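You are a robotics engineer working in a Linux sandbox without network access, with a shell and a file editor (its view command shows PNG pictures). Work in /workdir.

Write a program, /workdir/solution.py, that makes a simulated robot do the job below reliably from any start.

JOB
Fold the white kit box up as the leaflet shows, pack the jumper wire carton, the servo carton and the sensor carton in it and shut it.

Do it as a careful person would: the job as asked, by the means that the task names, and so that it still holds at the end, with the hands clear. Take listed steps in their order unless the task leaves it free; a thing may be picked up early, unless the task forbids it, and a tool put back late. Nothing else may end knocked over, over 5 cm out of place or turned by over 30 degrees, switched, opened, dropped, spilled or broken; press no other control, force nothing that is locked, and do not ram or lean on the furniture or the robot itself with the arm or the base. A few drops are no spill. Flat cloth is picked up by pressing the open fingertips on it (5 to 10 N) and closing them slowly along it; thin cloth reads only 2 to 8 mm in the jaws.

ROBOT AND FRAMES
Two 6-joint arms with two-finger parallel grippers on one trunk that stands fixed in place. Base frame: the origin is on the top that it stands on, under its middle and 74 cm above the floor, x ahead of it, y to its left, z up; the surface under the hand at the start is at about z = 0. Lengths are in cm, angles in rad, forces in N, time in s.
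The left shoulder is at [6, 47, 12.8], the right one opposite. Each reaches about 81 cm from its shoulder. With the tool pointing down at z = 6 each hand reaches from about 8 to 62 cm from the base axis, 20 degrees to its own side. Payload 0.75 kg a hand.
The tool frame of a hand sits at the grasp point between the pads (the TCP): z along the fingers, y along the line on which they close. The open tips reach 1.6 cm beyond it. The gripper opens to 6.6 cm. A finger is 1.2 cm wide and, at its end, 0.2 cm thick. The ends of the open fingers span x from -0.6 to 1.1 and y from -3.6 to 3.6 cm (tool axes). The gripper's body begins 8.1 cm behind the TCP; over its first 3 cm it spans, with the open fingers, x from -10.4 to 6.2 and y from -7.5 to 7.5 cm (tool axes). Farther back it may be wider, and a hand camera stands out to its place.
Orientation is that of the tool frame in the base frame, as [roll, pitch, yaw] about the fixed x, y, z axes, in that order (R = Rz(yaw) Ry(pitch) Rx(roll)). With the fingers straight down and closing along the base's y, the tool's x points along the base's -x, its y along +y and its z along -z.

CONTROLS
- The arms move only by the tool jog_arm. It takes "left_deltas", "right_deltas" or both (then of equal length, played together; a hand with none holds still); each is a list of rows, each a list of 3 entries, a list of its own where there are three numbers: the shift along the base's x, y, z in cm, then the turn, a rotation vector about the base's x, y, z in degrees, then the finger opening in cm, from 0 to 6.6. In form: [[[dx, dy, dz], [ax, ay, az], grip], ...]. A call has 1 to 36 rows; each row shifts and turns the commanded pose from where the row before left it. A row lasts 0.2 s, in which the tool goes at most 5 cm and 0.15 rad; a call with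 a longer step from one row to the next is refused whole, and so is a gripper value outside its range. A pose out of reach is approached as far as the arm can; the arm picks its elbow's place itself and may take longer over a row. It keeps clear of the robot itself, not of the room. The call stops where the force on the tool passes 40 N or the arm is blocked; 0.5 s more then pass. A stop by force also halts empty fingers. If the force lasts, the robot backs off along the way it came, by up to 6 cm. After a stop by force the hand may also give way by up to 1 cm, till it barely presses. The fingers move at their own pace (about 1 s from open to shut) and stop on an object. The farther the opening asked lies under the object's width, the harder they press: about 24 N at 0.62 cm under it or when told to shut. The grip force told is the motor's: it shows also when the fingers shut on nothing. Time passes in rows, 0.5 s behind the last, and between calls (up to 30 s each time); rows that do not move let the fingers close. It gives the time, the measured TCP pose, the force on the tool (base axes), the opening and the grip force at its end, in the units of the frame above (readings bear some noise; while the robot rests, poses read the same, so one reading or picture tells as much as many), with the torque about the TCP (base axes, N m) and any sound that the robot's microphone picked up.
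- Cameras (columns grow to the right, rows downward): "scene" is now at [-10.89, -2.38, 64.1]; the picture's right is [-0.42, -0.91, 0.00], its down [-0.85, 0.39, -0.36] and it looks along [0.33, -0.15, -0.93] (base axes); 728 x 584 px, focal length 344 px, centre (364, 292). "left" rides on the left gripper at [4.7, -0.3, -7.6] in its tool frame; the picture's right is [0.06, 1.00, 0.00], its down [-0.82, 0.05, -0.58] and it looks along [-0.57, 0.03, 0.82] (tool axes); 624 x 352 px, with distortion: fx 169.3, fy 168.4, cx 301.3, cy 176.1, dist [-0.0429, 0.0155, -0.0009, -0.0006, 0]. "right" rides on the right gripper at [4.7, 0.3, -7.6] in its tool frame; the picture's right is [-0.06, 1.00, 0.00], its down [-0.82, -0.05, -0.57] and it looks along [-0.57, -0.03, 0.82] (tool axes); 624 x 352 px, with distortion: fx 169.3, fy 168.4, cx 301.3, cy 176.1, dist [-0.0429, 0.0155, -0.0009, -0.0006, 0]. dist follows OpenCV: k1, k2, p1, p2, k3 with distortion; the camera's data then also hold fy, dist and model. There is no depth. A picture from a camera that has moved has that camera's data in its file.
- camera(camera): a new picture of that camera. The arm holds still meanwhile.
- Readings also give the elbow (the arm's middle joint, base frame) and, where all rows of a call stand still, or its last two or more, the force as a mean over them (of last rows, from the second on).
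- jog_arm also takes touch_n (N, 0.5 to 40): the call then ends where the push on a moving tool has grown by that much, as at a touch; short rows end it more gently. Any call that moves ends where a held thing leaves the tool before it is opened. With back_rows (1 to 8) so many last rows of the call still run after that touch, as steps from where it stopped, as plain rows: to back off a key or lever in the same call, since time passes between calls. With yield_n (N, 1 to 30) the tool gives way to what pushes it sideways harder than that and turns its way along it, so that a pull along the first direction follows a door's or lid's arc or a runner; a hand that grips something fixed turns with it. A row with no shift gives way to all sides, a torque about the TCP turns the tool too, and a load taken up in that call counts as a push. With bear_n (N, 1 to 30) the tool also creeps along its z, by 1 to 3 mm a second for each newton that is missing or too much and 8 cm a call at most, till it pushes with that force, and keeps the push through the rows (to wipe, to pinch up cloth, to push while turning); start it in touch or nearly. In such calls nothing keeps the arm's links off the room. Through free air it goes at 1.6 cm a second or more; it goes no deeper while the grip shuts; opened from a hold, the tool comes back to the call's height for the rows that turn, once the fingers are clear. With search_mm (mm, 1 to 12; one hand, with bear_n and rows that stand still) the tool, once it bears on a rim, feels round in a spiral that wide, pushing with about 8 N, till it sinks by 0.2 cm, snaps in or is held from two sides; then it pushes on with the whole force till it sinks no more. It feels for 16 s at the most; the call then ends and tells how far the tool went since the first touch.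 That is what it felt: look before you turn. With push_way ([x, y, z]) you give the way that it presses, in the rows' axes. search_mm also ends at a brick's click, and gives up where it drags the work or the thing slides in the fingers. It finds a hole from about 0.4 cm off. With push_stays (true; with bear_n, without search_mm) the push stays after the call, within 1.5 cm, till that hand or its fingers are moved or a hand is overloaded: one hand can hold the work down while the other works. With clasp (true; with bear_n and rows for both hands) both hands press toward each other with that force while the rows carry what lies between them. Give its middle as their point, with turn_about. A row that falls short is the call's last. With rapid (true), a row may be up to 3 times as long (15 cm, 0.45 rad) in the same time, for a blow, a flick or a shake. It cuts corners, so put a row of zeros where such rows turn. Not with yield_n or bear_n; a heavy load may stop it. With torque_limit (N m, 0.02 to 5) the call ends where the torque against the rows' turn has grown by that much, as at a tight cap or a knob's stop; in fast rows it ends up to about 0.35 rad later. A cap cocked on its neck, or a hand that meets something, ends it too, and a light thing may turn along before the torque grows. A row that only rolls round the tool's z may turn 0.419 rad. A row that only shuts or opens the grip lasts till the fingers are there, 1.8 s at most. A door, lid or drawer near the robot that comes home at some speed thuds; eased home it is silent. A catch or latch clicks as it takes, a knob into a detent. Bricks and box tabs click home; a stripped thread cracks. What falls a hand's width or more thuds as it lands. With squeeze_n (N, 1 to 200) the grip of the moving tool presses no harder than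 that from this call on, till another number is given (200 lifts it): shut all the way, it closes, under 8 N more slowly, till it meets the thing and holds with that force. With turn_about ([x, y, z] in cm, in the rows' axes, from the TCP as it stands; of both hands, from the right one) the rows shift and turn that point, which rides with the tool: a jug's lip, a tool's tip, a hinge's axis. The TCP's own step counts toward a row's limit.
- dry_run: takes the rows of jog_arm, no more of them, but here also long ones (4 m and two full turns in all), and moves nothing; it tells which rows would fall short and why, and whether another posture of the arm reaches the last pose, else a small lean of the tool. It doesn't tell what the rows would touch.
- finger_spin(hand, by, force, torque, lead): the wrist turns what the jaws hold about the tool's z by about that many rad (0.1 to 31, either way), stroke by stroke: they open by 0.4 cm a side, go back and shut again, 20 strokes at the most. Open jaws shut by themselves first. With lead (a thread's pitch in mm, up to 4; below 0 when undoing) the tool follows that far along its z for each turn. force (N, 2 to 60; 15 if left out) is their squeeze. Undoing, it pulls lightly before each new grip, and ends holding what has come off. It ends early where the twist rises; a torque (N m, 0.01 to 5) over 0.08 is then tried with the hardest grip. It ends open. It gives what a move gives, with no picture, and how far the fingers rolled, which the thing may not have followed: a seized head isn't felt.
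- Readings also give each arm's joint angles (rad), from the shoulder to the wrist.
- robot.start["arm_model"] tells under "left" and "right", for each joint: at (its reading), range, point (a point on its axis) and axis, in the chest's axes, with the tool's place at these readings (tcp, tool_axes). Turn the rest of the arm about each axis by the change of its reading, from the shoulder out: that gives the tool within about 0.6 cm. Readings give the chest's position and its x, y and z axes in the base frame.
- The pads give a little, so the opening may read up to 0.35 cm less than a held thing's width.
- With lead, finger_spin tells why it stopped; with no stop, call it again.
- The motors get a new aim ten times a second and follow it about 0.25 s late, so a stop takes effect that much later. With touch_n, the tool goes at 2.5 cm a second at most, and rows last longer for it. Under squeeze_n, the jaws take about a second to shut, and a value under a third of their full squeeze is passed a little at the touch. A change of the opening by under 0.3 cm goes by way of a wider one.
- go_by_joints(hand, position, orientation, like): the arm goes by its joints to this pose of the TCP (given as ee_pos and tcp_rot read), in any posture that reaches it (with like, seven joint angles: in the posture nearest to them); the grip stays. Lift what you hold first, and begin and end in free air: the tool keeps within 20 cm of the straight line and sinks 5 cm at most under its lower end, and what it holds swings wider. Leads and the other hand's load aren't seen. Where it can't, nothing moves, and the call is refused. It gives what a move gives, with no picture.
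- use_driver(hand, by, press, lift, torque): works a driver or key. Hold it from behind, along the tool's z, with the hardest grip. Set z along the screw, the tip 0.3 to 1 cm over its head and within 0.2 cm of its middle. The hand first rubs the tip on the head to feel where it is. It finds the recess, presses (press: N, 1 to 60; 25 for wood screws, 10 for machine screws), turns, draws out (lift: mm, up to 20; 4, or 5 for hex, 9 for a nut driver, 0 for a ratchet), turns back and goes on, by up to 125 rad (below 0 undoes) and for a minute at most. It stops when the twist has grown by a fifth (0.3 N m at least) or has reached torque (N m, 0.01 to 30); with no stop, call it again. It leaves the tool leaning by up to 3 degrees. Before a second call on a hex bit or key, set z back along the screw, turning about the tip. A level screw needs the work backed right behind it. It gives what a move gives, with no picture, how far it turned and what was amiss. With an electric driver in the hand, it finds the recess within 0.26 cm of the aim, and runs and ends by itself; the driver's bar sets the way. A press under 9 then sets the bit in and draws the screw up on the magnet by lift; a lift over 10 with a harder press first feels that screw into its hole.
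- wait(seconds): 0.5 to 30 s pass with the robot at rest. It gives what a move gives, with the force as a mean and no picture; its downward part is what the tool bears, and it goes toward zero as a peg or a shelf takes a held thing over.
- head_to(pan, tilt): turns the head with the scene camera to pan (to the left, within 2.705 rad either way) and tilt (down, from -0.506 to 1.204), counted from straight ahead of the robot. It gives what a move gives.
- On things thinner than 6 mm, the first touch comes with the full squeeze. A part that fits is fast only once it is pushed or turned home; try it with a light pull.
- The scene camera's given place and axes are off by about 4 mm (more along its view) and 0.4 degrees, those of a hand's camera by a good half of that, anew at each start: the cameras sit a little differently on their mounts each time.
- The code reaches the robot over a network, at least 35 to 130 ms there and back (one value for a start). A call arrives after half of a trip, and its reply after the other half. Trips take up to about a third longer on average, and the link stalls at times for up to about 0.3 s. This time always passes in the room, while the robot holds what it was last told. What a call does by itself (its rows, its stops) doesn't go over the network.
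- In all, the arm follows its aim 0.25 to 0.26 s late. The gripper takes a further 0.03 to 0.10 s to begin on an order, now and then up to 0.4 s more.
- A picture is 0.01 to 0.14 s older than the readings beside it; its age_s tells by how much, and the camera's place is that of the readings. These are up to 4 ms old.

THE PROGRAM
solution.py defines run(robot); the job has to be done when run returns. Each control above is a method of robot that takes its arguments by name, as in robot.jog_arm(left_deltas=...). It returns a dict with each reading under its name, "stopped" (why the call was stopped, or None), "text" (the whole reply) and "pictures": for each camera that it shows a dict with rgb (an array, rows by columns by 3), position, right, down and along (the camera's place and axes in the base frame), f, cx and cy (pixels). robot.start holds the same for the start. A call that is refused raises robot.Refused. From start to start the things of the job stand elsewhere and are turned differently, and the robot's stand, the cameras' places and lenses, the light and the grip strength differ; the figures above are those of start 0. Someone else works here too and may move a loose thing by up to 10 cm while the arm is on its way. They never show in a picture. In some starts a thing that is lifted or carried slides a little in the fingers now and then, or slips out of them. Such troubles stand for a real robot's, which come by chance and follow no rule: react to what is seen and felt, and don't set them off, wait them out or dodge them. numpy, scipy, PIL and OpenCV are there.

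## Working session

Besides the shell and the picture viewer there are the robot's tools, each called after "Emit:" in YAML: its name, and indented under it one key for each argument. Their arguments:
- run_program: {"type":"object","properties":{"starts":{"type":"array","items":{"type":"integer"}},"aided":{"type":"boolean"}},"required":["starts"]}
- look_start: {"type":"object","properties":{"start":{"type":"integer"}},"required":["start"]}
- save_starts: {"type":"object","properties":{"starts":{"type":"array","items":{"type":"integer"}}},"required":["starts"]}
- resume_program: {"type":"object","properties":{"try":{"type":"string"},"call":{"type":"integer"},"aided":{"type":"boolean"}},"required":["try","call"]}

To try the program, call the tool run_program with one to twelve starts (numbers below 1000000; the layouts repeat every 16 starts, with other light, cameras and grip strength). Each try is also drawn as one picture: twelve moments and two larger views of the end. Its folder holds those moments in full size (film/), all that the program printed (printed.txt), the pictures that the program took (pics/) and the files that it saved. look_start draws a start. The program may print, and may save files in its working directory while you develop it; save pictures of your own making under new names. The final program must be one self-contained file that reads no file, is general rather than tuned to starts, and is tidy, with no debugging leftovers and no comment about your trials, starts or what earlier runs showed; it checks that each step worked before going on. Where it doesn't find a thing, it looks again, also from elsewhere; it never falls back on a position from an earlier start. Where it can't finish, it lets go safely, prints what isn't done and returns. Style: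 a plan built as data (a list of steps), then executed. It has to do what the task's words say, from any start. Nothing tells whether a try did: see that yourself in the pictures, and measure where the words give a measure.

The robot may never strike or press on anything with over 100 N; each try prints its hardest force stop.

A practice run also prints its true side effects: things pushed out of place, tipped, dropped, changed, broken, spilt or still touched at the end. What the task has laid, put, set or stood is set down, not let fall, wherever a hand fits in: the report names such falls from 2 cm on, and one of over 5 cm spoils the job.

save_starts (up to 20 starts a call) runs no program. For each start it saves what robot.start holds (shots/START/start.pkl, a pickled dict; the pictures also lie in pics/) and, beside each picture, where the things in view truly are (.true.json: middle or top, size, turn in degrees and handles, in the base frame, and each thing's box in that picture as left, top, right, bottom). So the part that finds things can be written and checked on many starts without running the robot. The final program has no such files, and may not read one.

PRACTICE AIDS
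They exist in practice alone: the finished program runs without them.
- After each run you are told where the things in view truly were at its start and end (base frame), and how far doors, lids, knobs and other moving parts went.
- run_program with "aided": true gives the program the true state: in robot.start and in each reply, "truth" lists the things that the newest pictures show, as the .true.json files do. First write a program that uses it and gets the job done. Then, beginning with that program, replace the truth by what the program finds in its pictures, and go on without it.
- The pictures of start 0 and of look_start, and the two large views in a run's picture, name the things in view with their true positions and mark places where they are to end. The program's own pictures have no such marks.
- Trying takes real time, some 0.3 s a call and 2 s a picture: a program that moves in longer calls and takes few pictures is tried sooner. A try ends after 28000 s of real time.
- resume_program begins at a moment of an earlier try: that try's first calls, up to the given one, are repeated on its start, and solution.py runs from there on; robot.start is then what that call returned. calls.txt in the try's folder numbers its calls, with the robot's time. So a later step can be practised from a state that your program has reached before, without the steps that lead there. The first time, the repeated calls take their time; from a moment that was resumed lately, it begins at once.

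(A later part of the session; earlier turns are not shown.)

```bash
cd /workdir; for r in 043 044 053 056 058 065 066; do echo == $r; cut -c1-170 runs/${r}_*/out.txt | grep -v '^   !' | tail -32; done
```

```text
== 043
#25 43s pressed [ 0.18  0.35 -0.18] -0.13 -0.15 -0.33 (17.3,14.7,-1.0,t0)   |l [14.14 -0.17 -0.02] F=[20 -5  1] g=6.6 |r [-5.71 -0.4  -0.11] F=[-5 -9 15] g=0.0
#26 45s arc (16.9,14.7,-1.0,t2) S+=35.1 S-=1.8  |l [13.29 -0.28  3.37] F=[ 16 -11  -4] g=6.6
#29 54s over 142.0 (17.0,14.7,-1.0,t0) S+=141.8 fe+=-12.2 be+=-12.2  |l [ 6.24 -0.22  2.56] F=[12  0 19] g=3.0
#30 55s bear 145.0 (17.0,14.7,-1.0,t0) S+=145.1 fe+=-22.4 be+=-22.4  |l [ 6.1  -0.22  2.41] F=[ 8  5 18] g=3.0
#31 56s bear 147.7 (17.0,14.7,-1.0,t0) S+=147.7 fe+=-29.6 be+=-29.5  |l [ 5.98 -0.25  2.28] F=[ 7  6 17] g=3.0
#32 56s bear 150.1 (17.0,14.7,-1.0,t0) S+=150.4 fe+=-40.0 be+=-39.9  |l [ 5.91 -0.27  2.13] F=[ 7  5 19] g=3.0
#33 57s bear 157.8 (17.0,14.7,-1.0,t0) S+=158.6 fe+=-67.7 be+=-67.7  |l [ 5.67 -0.24  1.68] F=[ 8  0 14] g=3.0
#35 90s off (17.0,14.7,-1.0,t0) S+=96.1 fe+=-44.2 be+=-44.2 
#44 108s pressed [-0.59  0.23 -0.19] -0.2 -0.49 (17.5,14.7,-1.0,t0) S+=93.6  |l [-14.17  -0.47  -0.04] F=[-11  -6   1] g=6.6 |r [ 5.75 -0.49  0.4 ] F=[ 3 -1 13] g=0.0
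#45 111s arc (17.8,14.7,-1.0,t2) S-=32.9 fe-=-9.1  |l [-13.33  -0.37   3.29] F=[-10  -2 -13] g=6.6
#48 119s over 142.7 (17.8,14.7,-1.0,t0) S-=143.3 be-=-15.6 fe-=-15.6  |l [-5.96 -0.56  2.73] F=[-9  6 22] g=3.0
#49 120s bear 146.3 (17.8,14.7,-1.0,t0) S-=146.9 be-=-27.7 fe-=-27.7  |l [-5.81 -0.58  2.52] F=[-8  2 19] g=3.0
#50 121s bear 148.4 (17.8,14.7,-1.0,t0) S-=149.0 be-=-34.8 fe-=-34.8  |l [-5.71 -0.59  2.41] F=[-6  5 18] g=3.0
#51 122s bear 150.7 (17.8,14.7,-1.0,t0) S-=151.3 be-=-44.7 fe-=-44.7  |l [-5.63 -0.57  2.26] F=[-7 -3 15] g=3.0
#53 154s off (17.8,14.8,-1.0,t0) S-=93.8 be-=-36.6 fe-=-36.6 
#56 161s SIDES (17.7,14.6,-1.0,t0)  
#66 206s off (17.7,14.7,-2.0,t0) S+=87.7 
#78 253s off (17.7,14.6,-1.0,t0) S-=87.3 fe-=-32.4 
#83 270s BACK EARS (17.7,14.4,-2.0,t0)  
#88 282s SHIFT (22.0,8.9,2.0,t0) S+=83.7 
   room work hands -0.0 trunk 20.0 spare 0.29
Traceback (most recent call last):
  File "solution.py", line 1128, in run
    try: experiment(A)
  File "solution.py", line 1148, in experiment
    hold_at(A, L, 0, 4, 0, 16); A.fold_ear(F, s, -1, 150, 20); A.park(F); A.lift(L, 6)
  File "solution.py", line 989, in fold_ear
    self.stroke(hand, *[pose(a, 0) for a in np.linspace(10, top, 15)], step=1.2)
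  File "solution.py", line 864, in stroke
    raise Trouble(f"the {hand} hand has no room for its work")
<run_path>.Trouble: the right hand has no room for its work

== 044
#67 209s off (17.6,14.9,0.0,t0) be+=89.6 
   hold room 3.2 [ 3.   -6.    0.49]
#74 223s pinched (17.6,14.8,0.0,t0) S-=91.8  |l [-11.58  11.79   2.81] F=[-2  0  6] g=0.2
#77 231s top (17.6,15.0,-1.0,t0) S-=87.1 be-=148.7 fe-=-32.8  |l [-6.99  4.53  2.89] F=[ 1  8 -6] g=0.2
#80 257s off (17.4,15.0,-1.0,t0) be-=89.6 fe-=-30.6 
#85 274s BACK EARS (17.4,14.8,-1.0,t0)  
#90 286s SHIFT (21.8,9.1,2.0,t0) S+=89.3 
   hold room 1.8 [-0.    6.    0.58]
#95 301s pinched (21.9,8.8,2.0,t0)   |r [ 12.08 -11.4    2.85] F=[0 3 7] g=0.2
#98 310s top (21.9,8.8,2.0,t0) fe+=150.9  |r [ 7.61 -5.37  2.89] F=[-14 -30  -2] g=0.2
#101 335s off (22.0,8.8,2.0,t0) fe+=90.6 
   hold room 1.7 [-0.    4.    0.58]
#109 352s pinched (22.0,8.8,2.0,t0)   |r [-10.94 -12.04   2.88] F=[ 2  2 10] g=0.2
#112 361s top (22.0,8.8,2.0,t0) fe-=151.1  |r [-6.92 -5.13  3.06] F=[ -4 -28   3] g=0.2
#115 387s off (22.0,8.9,2.0,t0) fe-=91.0 
#119 398s FRONT EARS (21.8,9.0,2.0,t0)  
   hold room 1.7 [0.   4.   0.58]
#129 415s pressed [-0.05 -0.47 -0.15] 0.03 0.01 -0.02 -0.04 (22.0,8.9,2.0,t0)   |r [ -0.39 -19.44  -0.01] F=[ -4 -34   7] g=6.6 |l [-0.24  4.2   0.52] F=[-4  8 20] g=0.0
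#130 418s arc (22.0,8.9,2.0,t0) I=67.4 T=15.9  |r [ -0.36 -15.19   5.11] F=[ -6 -18   2] g=6.6
#132 421s ajar (22.0,8.9,2.0,t0) I=23.1 T=1.6 
#133 427s over (22.0,8.9,2.0,t0) I=76.2 F=90.5 T=16.8  |r [-0.14 -4.09  5.69] F=[ -6 -16   3] g=3.0
#135 434s off (22.0,8.9,2.0,t0) I=37.2 F=34.0 T=4.4 
#138 437s (np.float64(33.985569667308496), np.float64(41.307385224680615)) (22.0,8.9,2.0,t0) I=35.3 F=40.7  |r [ -0.32 -14.23   6.41] F=[ -6 -10  -1] g=4.4
#139 440s (70, 72) (22.0,8.9,2.0,t0) I=45.2 F=84.5 T=6.5  |r [-0.28 -7.77  7.56] F=[ -6 -15  -1] g=4.4
#140 442s (90, 90) (22.0,8.9,2.0,t0) fe+=99.3 I=72.8 F=90.8 T=12.8 fe-=99.3  |r [-0.19 -4.83  6.17] F=[ -8 -23   6] g=4.5
#141 443s (90, 110) (22.0,8.9,2.0,t0) fe+=105.0 I=84.7 T=14.5 fe-=105.1  |r [-0.14 -4.85  5.24] F=[ 1 -5 16] g=4.5
#142 444s (90, 135) (22.0,8.9,2.0,t0) fe+=110.5 I=93.9 T=17.2 S-=88.4 fe-=109.0  |r [-0.1  -5.47  4.6 ] F=[ -9 -30  14] g=3.6
#143 446s (90, 160) (22.0,8.9,2.0,t0) S+=90.7 fe+=91.5 I=134.6 T=13.7 S-=90.7 fe-=91.4  |r [ 0.05 -6.74  2.82] F=[ -6 -22   8] g=2.3
#144 448s (90, 180) (22.0,8.9,2.0,t0) fe+=90.2 I=132.9 T=30.6 fe-=90.2  |r [ 0.04 -7.48  2.49] F=[ -5 -18   8] g=1.5
#145 449s shut (22.0,8.9,2.0,t0) I=129.1 T=41.9  |r [ 0.03 -8.4   2.48] F=[ -5 -19   9] g=1.1
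#146 450s open (22.0,8.9,2.0,t0) I=123.2 F=88.9 T=30.3 
#149 459s done (22.1,8.9,2.0,t0) I=57.2 F=40.6 T=12.7 
== 053
resumed 397.7 397.9
   hold room 1.2 [0.   4.   0.49]
#126 413s pressed [-0.11 -0.53 -0.15] 0.06 0.04 (21.9,8.9,2.0,t0)   |r [ -0.26 -19.44  -0.02] F=[ -6 -28  10] g=6.6 |l [-0.14  4.18  0.35] F=[-1  6 17] g=0.0
#127 417s arc (21.9,8.9,2.0,t0) I=-1.4 T=8.1  |r [ -0.41 -11.74   7.82] F=[ -6 -15  -3] g=6.6
#129 420s ajar (21.9,8.9,2.0,t0)  
#130 426s over (21.9,8.9,2.0,t0) fe+=92.9 I=10.1 F=90.6 T=66.2 fe-=93.0  |r [-0.02 -4.66  6.39] F=[ -4 -17   4] g=3.0
#133 434s off (21.9,8.9,2.0,t0) fe+=90.6 I=0.4 F=38.6 T=31.7 fe-=91.0 
#136 438s [39. 32.  0.  4. 25.] (21.9,8.9,2.0,t0) F=42.2  |r [ -0.26 -14.23   7.48] F=[ -6 -12  -1] g=4.4
#137 441s [70 55 12  4 25] (21.9,8.9,2.0,t0) I=1.8 F=84.1 T=41.1  |r [-0.21 -7.32  8.22] F=[ -6 -14  -1] g=4.4
#138 443s [86. 80. 15.  4. 25.] (21.9,8.9,2.0,t0) I=9.1 F=90.5 T=75.1 S-=88.4  |r [-0.09 -4.5   5.75] F=[ -5 -15   4] g=4.9
#139 444s [86. 95. 25.  4. 25.] (21.9,8.9,2.0,t0) T=94.6 S-=89.8  |r [-0.01 -4.81  4.34] F=[2 5 8] g=4.7
#141 447s [86. 95. 48.  3. 17.] (21.9,8.9,2.0,t0) I=26.1 T=97.6 fe-=89.8  |r [-0.07 -5.74  3.56] F=[1 0 6] g=3.4
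#142 448s [86. 95. 68.  3.  8.] (21.9,8.9,2.0,t0) I=47.7  |r [-0.09 -6.74  3.11] F=[ -5 -11   1] g=2.3
#143 449s [88. 92. 85.  3.  0.] (21.9,8.9,2.0,t0) I=60.4  |r [-0.12 -7.31  3.02] F=[ -7 -16   2] g=1.7
#144 451s shut (21.9,8.9,2.0,t0)   |r [-0.12 -8.19  3.01] F=[ -7 -18   5] g=1.7
#145 452s down (21.9,8.9,2.0,t0)   |r [-0.11 -8.18  3.01] F=[ -6 -13  14] g=1.7
#146 453s open (21.9,8.9,2.0,t0) I=55.0 F=88.6 
#156 473s done (21.8,9.0,2.0,t0) I=32.2 F=51.5 T=56.2 
== 056
resumed 397.7 397.9
   hold room 1.2 [0.   4.   0.49]
#126 413s pressed [-0.08 -0.53 -0.15] 0.07 0.06 (21.9,8.9,2.0,t0)   |r [ -0.25 -19.46  -0.01] F=[ -7 -31   8] g=6.6 |l [-0.14  4.18  0.35] F=[-1  6 17] g=0.0
#127 416s arc (21.9,8.9,2.0,t0) I=-1.6 T=8.0  |r [ -0.44 -11.78   7.84] F=[ -6 -15  -3] g=6.6
#129 420s ajar (21.9,8.9,2.0,t0)  
#130 426s over (21.9,8.9,2.0,t0) fe+=93.5 I=9.8 F=90.6 T=65.7 fe-=93.5  |r [-0.03 -4.69  6.44] F=[ -4 -17   4] g=3.0
#133 434s off (21.9,8.9,2.0,t0) fe+=90.6 I=0.2 F=38.7 T=31.2 fe-=91.0 
#136 437s [39. 31.  0.  4. 25.] (21.9,8.9,2.0,t0) F=42.6  |r [ -0.25 -14.25   7.47] F=[ -6 -11  -1] g=4.4
#137 440s [70 55 12  4 25] (21.9,8.9,2.0,t0) I=1.6 F=85.4 T=40.4  |r [-0.17 -7.23  8.17] F=[ -6 -14  -1] g=4.4
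#138 442s [86. 80. 15.  4. 25.] (21.9,8.9,2.0,t0) I=9.1 F=90.5 T=75.6 S-=88.4  |r [-0.08 -4.45  5.74] F=[ -6 -16   4] g=5.0
#139 444s [86. 95. 25.  4. 25.] (21.9,8.9,2.0,t0) T=95.6 S-=90.0  |r [ 0.   -4.8   4.27] F=[2 5 8] g=4.7
#141 446s [86. 95. 48.  3. 17.] (21.9,8.8,2.0,t0) I=27.7 T=97.9 fe-=89.8  |r [-0.08 -5.68  3.41] F=[-4 -7  0] g=3.4
#143 449s [86. 92. 62.  3.  6.] (21.9,8.8,2.0,t0) I=35.5  |r [-0.17 -6.24  3.41] F=[ -6 -13   1] g=2.8
#148 460s low (21.9,9.0,2.0,t0)   |r [-0.08 -7.03  2.15] F=[ -6 -18   2] g=4.2
#149 461s shut (21.9,9.1,2.0,t0) I=68.9 F=88.9 T=92.3  |r [-0.04 -8.11  2.06] F=[ 6 20  2] g=2.0
#150 463s rock -4 (21.9,9.3,2.0,t1) I=105.9 T=70.0  |r [ 0.02 -8.43  2.1 ] F=[ 7 14  2] g=1.1
#151 464s rock -12 (21.9,9.6,2.0,t8) I=107.9 L=-3.0  |r [ 0.06 -8.64  2.11] F=[ 6 13  3] g=1.0
#152 466s rock -3 (21.9,9.8,2.0,t0) L=-0.3  |r [ 0.   -8.56  2.08] F=[ -5 -18   3] g=0.9
#153 467s rock 7 (21.9,10.2,2.0,t0) I=106.0 F=90.4 T=74.2  |r [-0.1  -8.61  2.06] F=[ -6 -20   0] g=0.9
#154 469s rock -12 (21.9,10.6,2.0,t11) L=-4.8  |r [ 0.03 -8.76  2.  ] F=[ 6 14  3] g=0.9
#155 470s rock 7 (21.9,11.0,2.0,t0) I=100.3 T=80.1 L=0.0  |r [-0.08 -8.67  2.04] F=[ -7 -22   0] g=0.9
#156 472s open (21.9,11.0,2.0,t0) I=99.0 
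#162 483s done (21.9,11.0,2.0,t0)  
== 058
resumed 567.3 567.5
#200 578s pinched (21.9,11.2,2.0,t0) I=100.2  |r [-0.1  -8.62  2.78] F=[2 5 8] g=0.8
#203 591s SHIFT (22.0,-6.0,1.0,t0) I=98.9 
#214 612s pressed [ 0.44 -0.01 -0.17] -0.03 0.23 0.29 0.41 (19.8,-5.8,-1.0,t0)   |l [13.15 22.13 -0.03] F=[19 -2  1] g=6.6 |r [-4.88 22.19  0.33] F=[-5  3 16] g=0.0
#215 614s arc (19.5,-5.8,-2.0,t0)   |l [11.05 22.4   2.37] F=[ 10 -10  -4] g=6.6
#218 622s over 164.9 (19.5,-5.8,-2.0,t0)   |l [ 5.65 22.29  1.06] F=[ 2 -1  4] g=3.0
#226 631s pressed [ 0.48  0.02 -0.17] -0.02 -0.04 0.0 0.09 (19.1,-5.8,-2.0,t0)   |l [12.84 22.09 -0.01] F=[26 -8  0] g=6.6 |r [-5.16 22.2   0.35] F=[-6 -4 15] g=0.0
#227 633s arc (19.2,-5.7,-1.0,t0) W+=41.2  |l [12.02 21.95  2.75] F=[ 17 -10  -3] g=6.6
#230 641s over 154.0 (19.2,-5.7,-1.0,t0) W+=157.2  |l [ 6.21 22.44  1.45] F=[7 1 8] g=3.0
#231 642s bear 161.1 (19.2,-5.7,-1.0,t0) W+=164.5  |l [ 6.06 22.43  1.13] F=[5 1 8] g=3.0
#233 670s off (19.2,-5.7,-1.0,t0) W+=103.1 
#245 692s pressed [-0.57 -0.02 -0.19] -0.06 -0.05 0.17 0.14 (20.2,-5.8,-2.0,t0) W-=1.3  |l [-12.72  22.06  -0.04] F=[-12  -7   0] g=6.6 |r [ 5.01 22.02  0.59] F=[ 3 -5 13
#246 694s arc (20.4,-5.8,-3.0,t0) W-=39.1  |l [-11.91  22.04   2.63] F=[ -6   0 -11] g=6.6
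#249 702s over 156.8 (20.4,-5.8,-3.0,t0) W-=156.7  |l [-5.88 21.76  1.46] F=[-3 -3 10] g=3.0
#250 703s bear 158.6 (20.4,-5.8,-3.0,t0) W-=159.3  |l [-5.81 21.8   1.38] F=[-3 -4  8] g=3.0
#252 731s off (20.4,-5.8,-3.0,t0) W-=98.6 
#261 746s pressed [-0.08  0.72 -0.18] -0.03 -0.04 (20.3,-5.9,-3.0,t0)   |l [-0.1  34.22 -0.05] F=[-10  25   8] g=6.6 |r [-0.17 18.28  0.45] F=[ 2  3 15] g=0.0
#262 749s arc (20.3,-5.9,-3.0,t0) P=9.0  |l [-0.11 32.46  3.14] F=[ 1  0 -9] g=6.6
#265 757s over 166.9 (20.3,-5.9,-3.0,t0) P=166.9  |l [-0.01 26.79  1.  ] F=[0 3 8] g=3.0
#267 785s off (20.3,-5.9,-3.0,t0) P=102.2 
#272 797s FLAP (20.3,-6.0,-3.0,t0)  
== 065
#282 789s back (20.3,-6.0,-4.0,t0) I=90.7 T=88.5 L=13.2 P=61.1  |l [ 0.06 20.16 19.47] F=[-7 17 -6] g=0.2 |r [-0.06 -7.63  5.94] F=[-2 -3 16] g=5.0
#286 800s let go (20.4,-6.0,-4.0,t0) L=-0.5 P=63.7  |l [-0.01 29.43 13.81] F=[ 0 -1 -8] g=3.0
#289 808s below (20.4,-6.0,-4.0,t0) B=16.7  |l [ 0.11 28.19  2.  ] F=[-7  5  3] g=0.0
#291 810s 23.5 7 (20.4,-6.0,-4.0,t0) B=31.1 L=5.8  |l [ 0.26 23.38  7.02] F=[ 0  3 -7] g=0.0 |r [-0.05 -7.58  5.91] F=[-2 -2 15] g=5.0
#293 813s 17.5 11 (20.4,-6.0,-4.0,t0) B=48.6 L=9.7  |l [ 0.12 17.49 10.99] F=[-5  8  0] g=0.0 |r [-0.06 -7.59  5.91] F=[-2 -2 16] g=5.0
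#295 815s 13 13 (20.4,-6.0,-4.0,t0) B=67.6  |l [ 0.25 13.05 12.96] F=[-7 10 -2] g=0.0 |r [-0.05 -7.59  5.92] F=[-3 -1 17] g=5.0
#297 817s 9 14 (20.4,-6.0,-4.0,t0) B=83.8  |l [ 0.22  9.14 13.97] F=[-5 12 -1] g=0.0 |r [-0.05 -7.6   5.92] F=[-2 -2 16] g=5.0
#299 819s 5.8 13.6 (20.4,-6.0,-4.0,t0) I=89.5 B=90.5 L=18.8  |l [ 0.3   5.93 13.66] F=[-5 12  0] g=0.0 |r [-0.05 -7.61  5.91] F=[-1 -3 16] g=5.0
#301 821s 7.3 8.8 (20.5,-6.0,-4.0,t0) T=90.1 L=22.8  |l [0.26 7.09 9.23] F=[2 0 7] g=0.0 |r [-0.15 -7.62  5.91] F=[-2 -1 16] g=5.0
#303 823s 5 8.5 (20.5,-6.0,-4.0,t0) L=47.2  |l [0.33 5.06 8.5 ] F=[-5 15  2] g=0.0 |r [-0.15 -7.62  5.9 ] F=[-2 -1 16] g=5.0
#305 825s 2.5 9 (20.5,-6.0,-4.0,t0) I=88.2 L=58.1  |l [0.32 2.51 9.12] F=[-5 13  1] g=0.0 |r [-0.14 -7.62  5.9 ] F=[-2 -1 15] g=5.0
#307 826s 1 9.7 (20.5,-6.0,-4.0,t0) L=59.5  |l [0.27 0.92 9.85] F=[-5 13  0] g=0.0 |r [-0.14 -7.62  5.9 ] F=[-2 -1 16] g=5.0
#309 829s free (20.5,-6.4,-4.0,t0) T=91.3 L=57.8  |l [0.25 1.23 9.95] F=[-3  4 -1] g=0.0
#313 836s cupped (20.5,-6.5,-4.0,t0) L=62.5 P=70.6  |r [-0.02 -5.59 11.35] F=[ 4 13  3] g=4.8
#315 840s backed (20.5,-6.5,-4.0,t0)   |l [0.15 9.02 3.96] F=[-6 11  2] g=0.0
#317 841s (65, 80) (20.5,-6.5,-4.0,t0) B=89.0 L=65.9 P=82.6  |r [ 0.03 -5.46 10.83] F=[ 4 12  3] g=4.4 |l [0.2  9.11 3.84] F=[-4  5 -2] g=0.0
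#319 843s (67, 100) (20.5,-6.5,-4.0,t0) P=101.2  |r [ 0.06 -5.32 10.16] F=[5 9 2] g=3.8 |l [0.3  9.09 3.89] F=[-4  5 -1] g=0.0
#321 845s (69, 116) (20.5,-6.5,-4.0,t0) L=71.2 P=116.4  |r [ 0.06 -5.22  9.61] F=[4 7 1] g=3.3 |l [0.34 9.1  3.91] F=[-2  6 -1] g=0.0
#323 846s (74, 116) (20.5,-6.5,-4.0,t0) L=76.7  |r [ 0.13 -5.56  8.22] F=[ 3 -2  7] g=3.3 |l [0.37 9.1  3.92] F=[-1  5  0] g=0.0
#325 848s (79, 112) (20.4,-6.5,-5.0,t0) L=81.6 P=110.7  |r [ 0.29 -5.79  6.97] F=[-1  0  5] g=3.4 |l [0.34 9.09 3.94] F=[-2  4 -1] g=0.0
#327 850s opened (20.1,-8.8,-5.0,t0) B=86.2 L=79.3 P=89.4  |r [ 0.03 -5.35  7.6 ] F=[ -5 -10   1] g=6.6
#329 852s 86 (20.0,-10.1,-6.0,t0) B=90.5 L=74.7 P=94.6  |r [ 0.18 -5.76  7.53] F=[ 2 16 14] g=6.6
.py", line 914, in stroke
    self.move({hand: path}, step, {hand: push} if push is not None else None, lead, free=False, **options)
  File "solution.py", line 1341, in move
    ok = super().move(*a, **k); s.mark(); return ok
  File "solution.py", line 752, in move
    cut = self.jog(**moving, **options)
  File "solution.py", line 769, in jog
    raise Trouble(f"a move was stopped ({stopped})")
<run_path>.Trouble: a move was stopped (stopped in row 6 (right hand): the force on the tool passed its limit at 40 N (the readings are from after the stop); the commande

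== 066
resumed 846.4 846.6
#325 848s 76 (20.5,-6.5,-4.0,t0) L=78.3 P=112.6  |r [ 0.11 -5.66  7.77] F=[ 3 -3  6] g=3.5
#327 851s rolled (20.4,-6.6,-5.0,t0) L=79.6 P=94.6  |r [ 0.13 -6.07  7.89] F=[ -4 -12  -2] g=3.4
#329 853s 85 (20.4,-6.7,-5.0,t0) L=85.0 P=92.8  |r [-0.01 -6.41  7.11] F=[ -3 -12  -2] g=3.4
#331 854s 90 (20.4,-6.7,-5.0,t0) L=90.3 P=89.4  |r [-0.04 -6.53  5.98] F=[ -3 -13  -2] g=3.4
#333 855s press (20.4,-6.7,-5.0,t0)   |l [0.37 9.17 4.04] F=[ 0  2 -1] g=0.0 |r [-0.01 -6.57  5.8 ] F=[-1 -6  2] g=3.4
{'x': 20.4, 'y': -6.7, 'yaw': -5.0, 'right side': 90.1, 'right front ear': 90.3, 'inner': 87.9, 'right back ear': 89.5, 'front': 89.4, 'top': 91.3, 'back': 88.5, 'right w
#337 867s up1 (20.4,-6.7,-5.0,t0)   |r [-0.03 -6.51  6.46] F=[ 0 -2 -8] g=3.4
#339 868s up2 (20.4,-6.7,-5.0,t0)   |r [-0.11 -6.52  8.13] F=[-1 -2 -9] g=3.4
#341 871s up (20.4,-6.7,-5.0,t0)   |r [-0.24 -6.64 13.72] F=[ 0 -1 -9] g=3.4
#343 872s unbacked (20.4,-6.7,-5.0,t0) B=87.5 L=92.3 P=87.4 
{'x': 20.4, 'y': -6.7, 'yaw': -5.0, 'right side': 90.1, 'right front ear': 90.3, 'inner': 87.9, 'right back ear': 89.5, 'front': 89.4, 'top': 91.3, 'back': 87.5, 'right w
{'x': 20.4, 'y': -6.7, 'yaw': -5.0, 'right side': 90.1, 'right front ear': 90.3, 'inner': 87.9, 'right back ear': 89.5, 'front': 89.4, 'top': 91.3, 'back': 87.5, 'right w
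```

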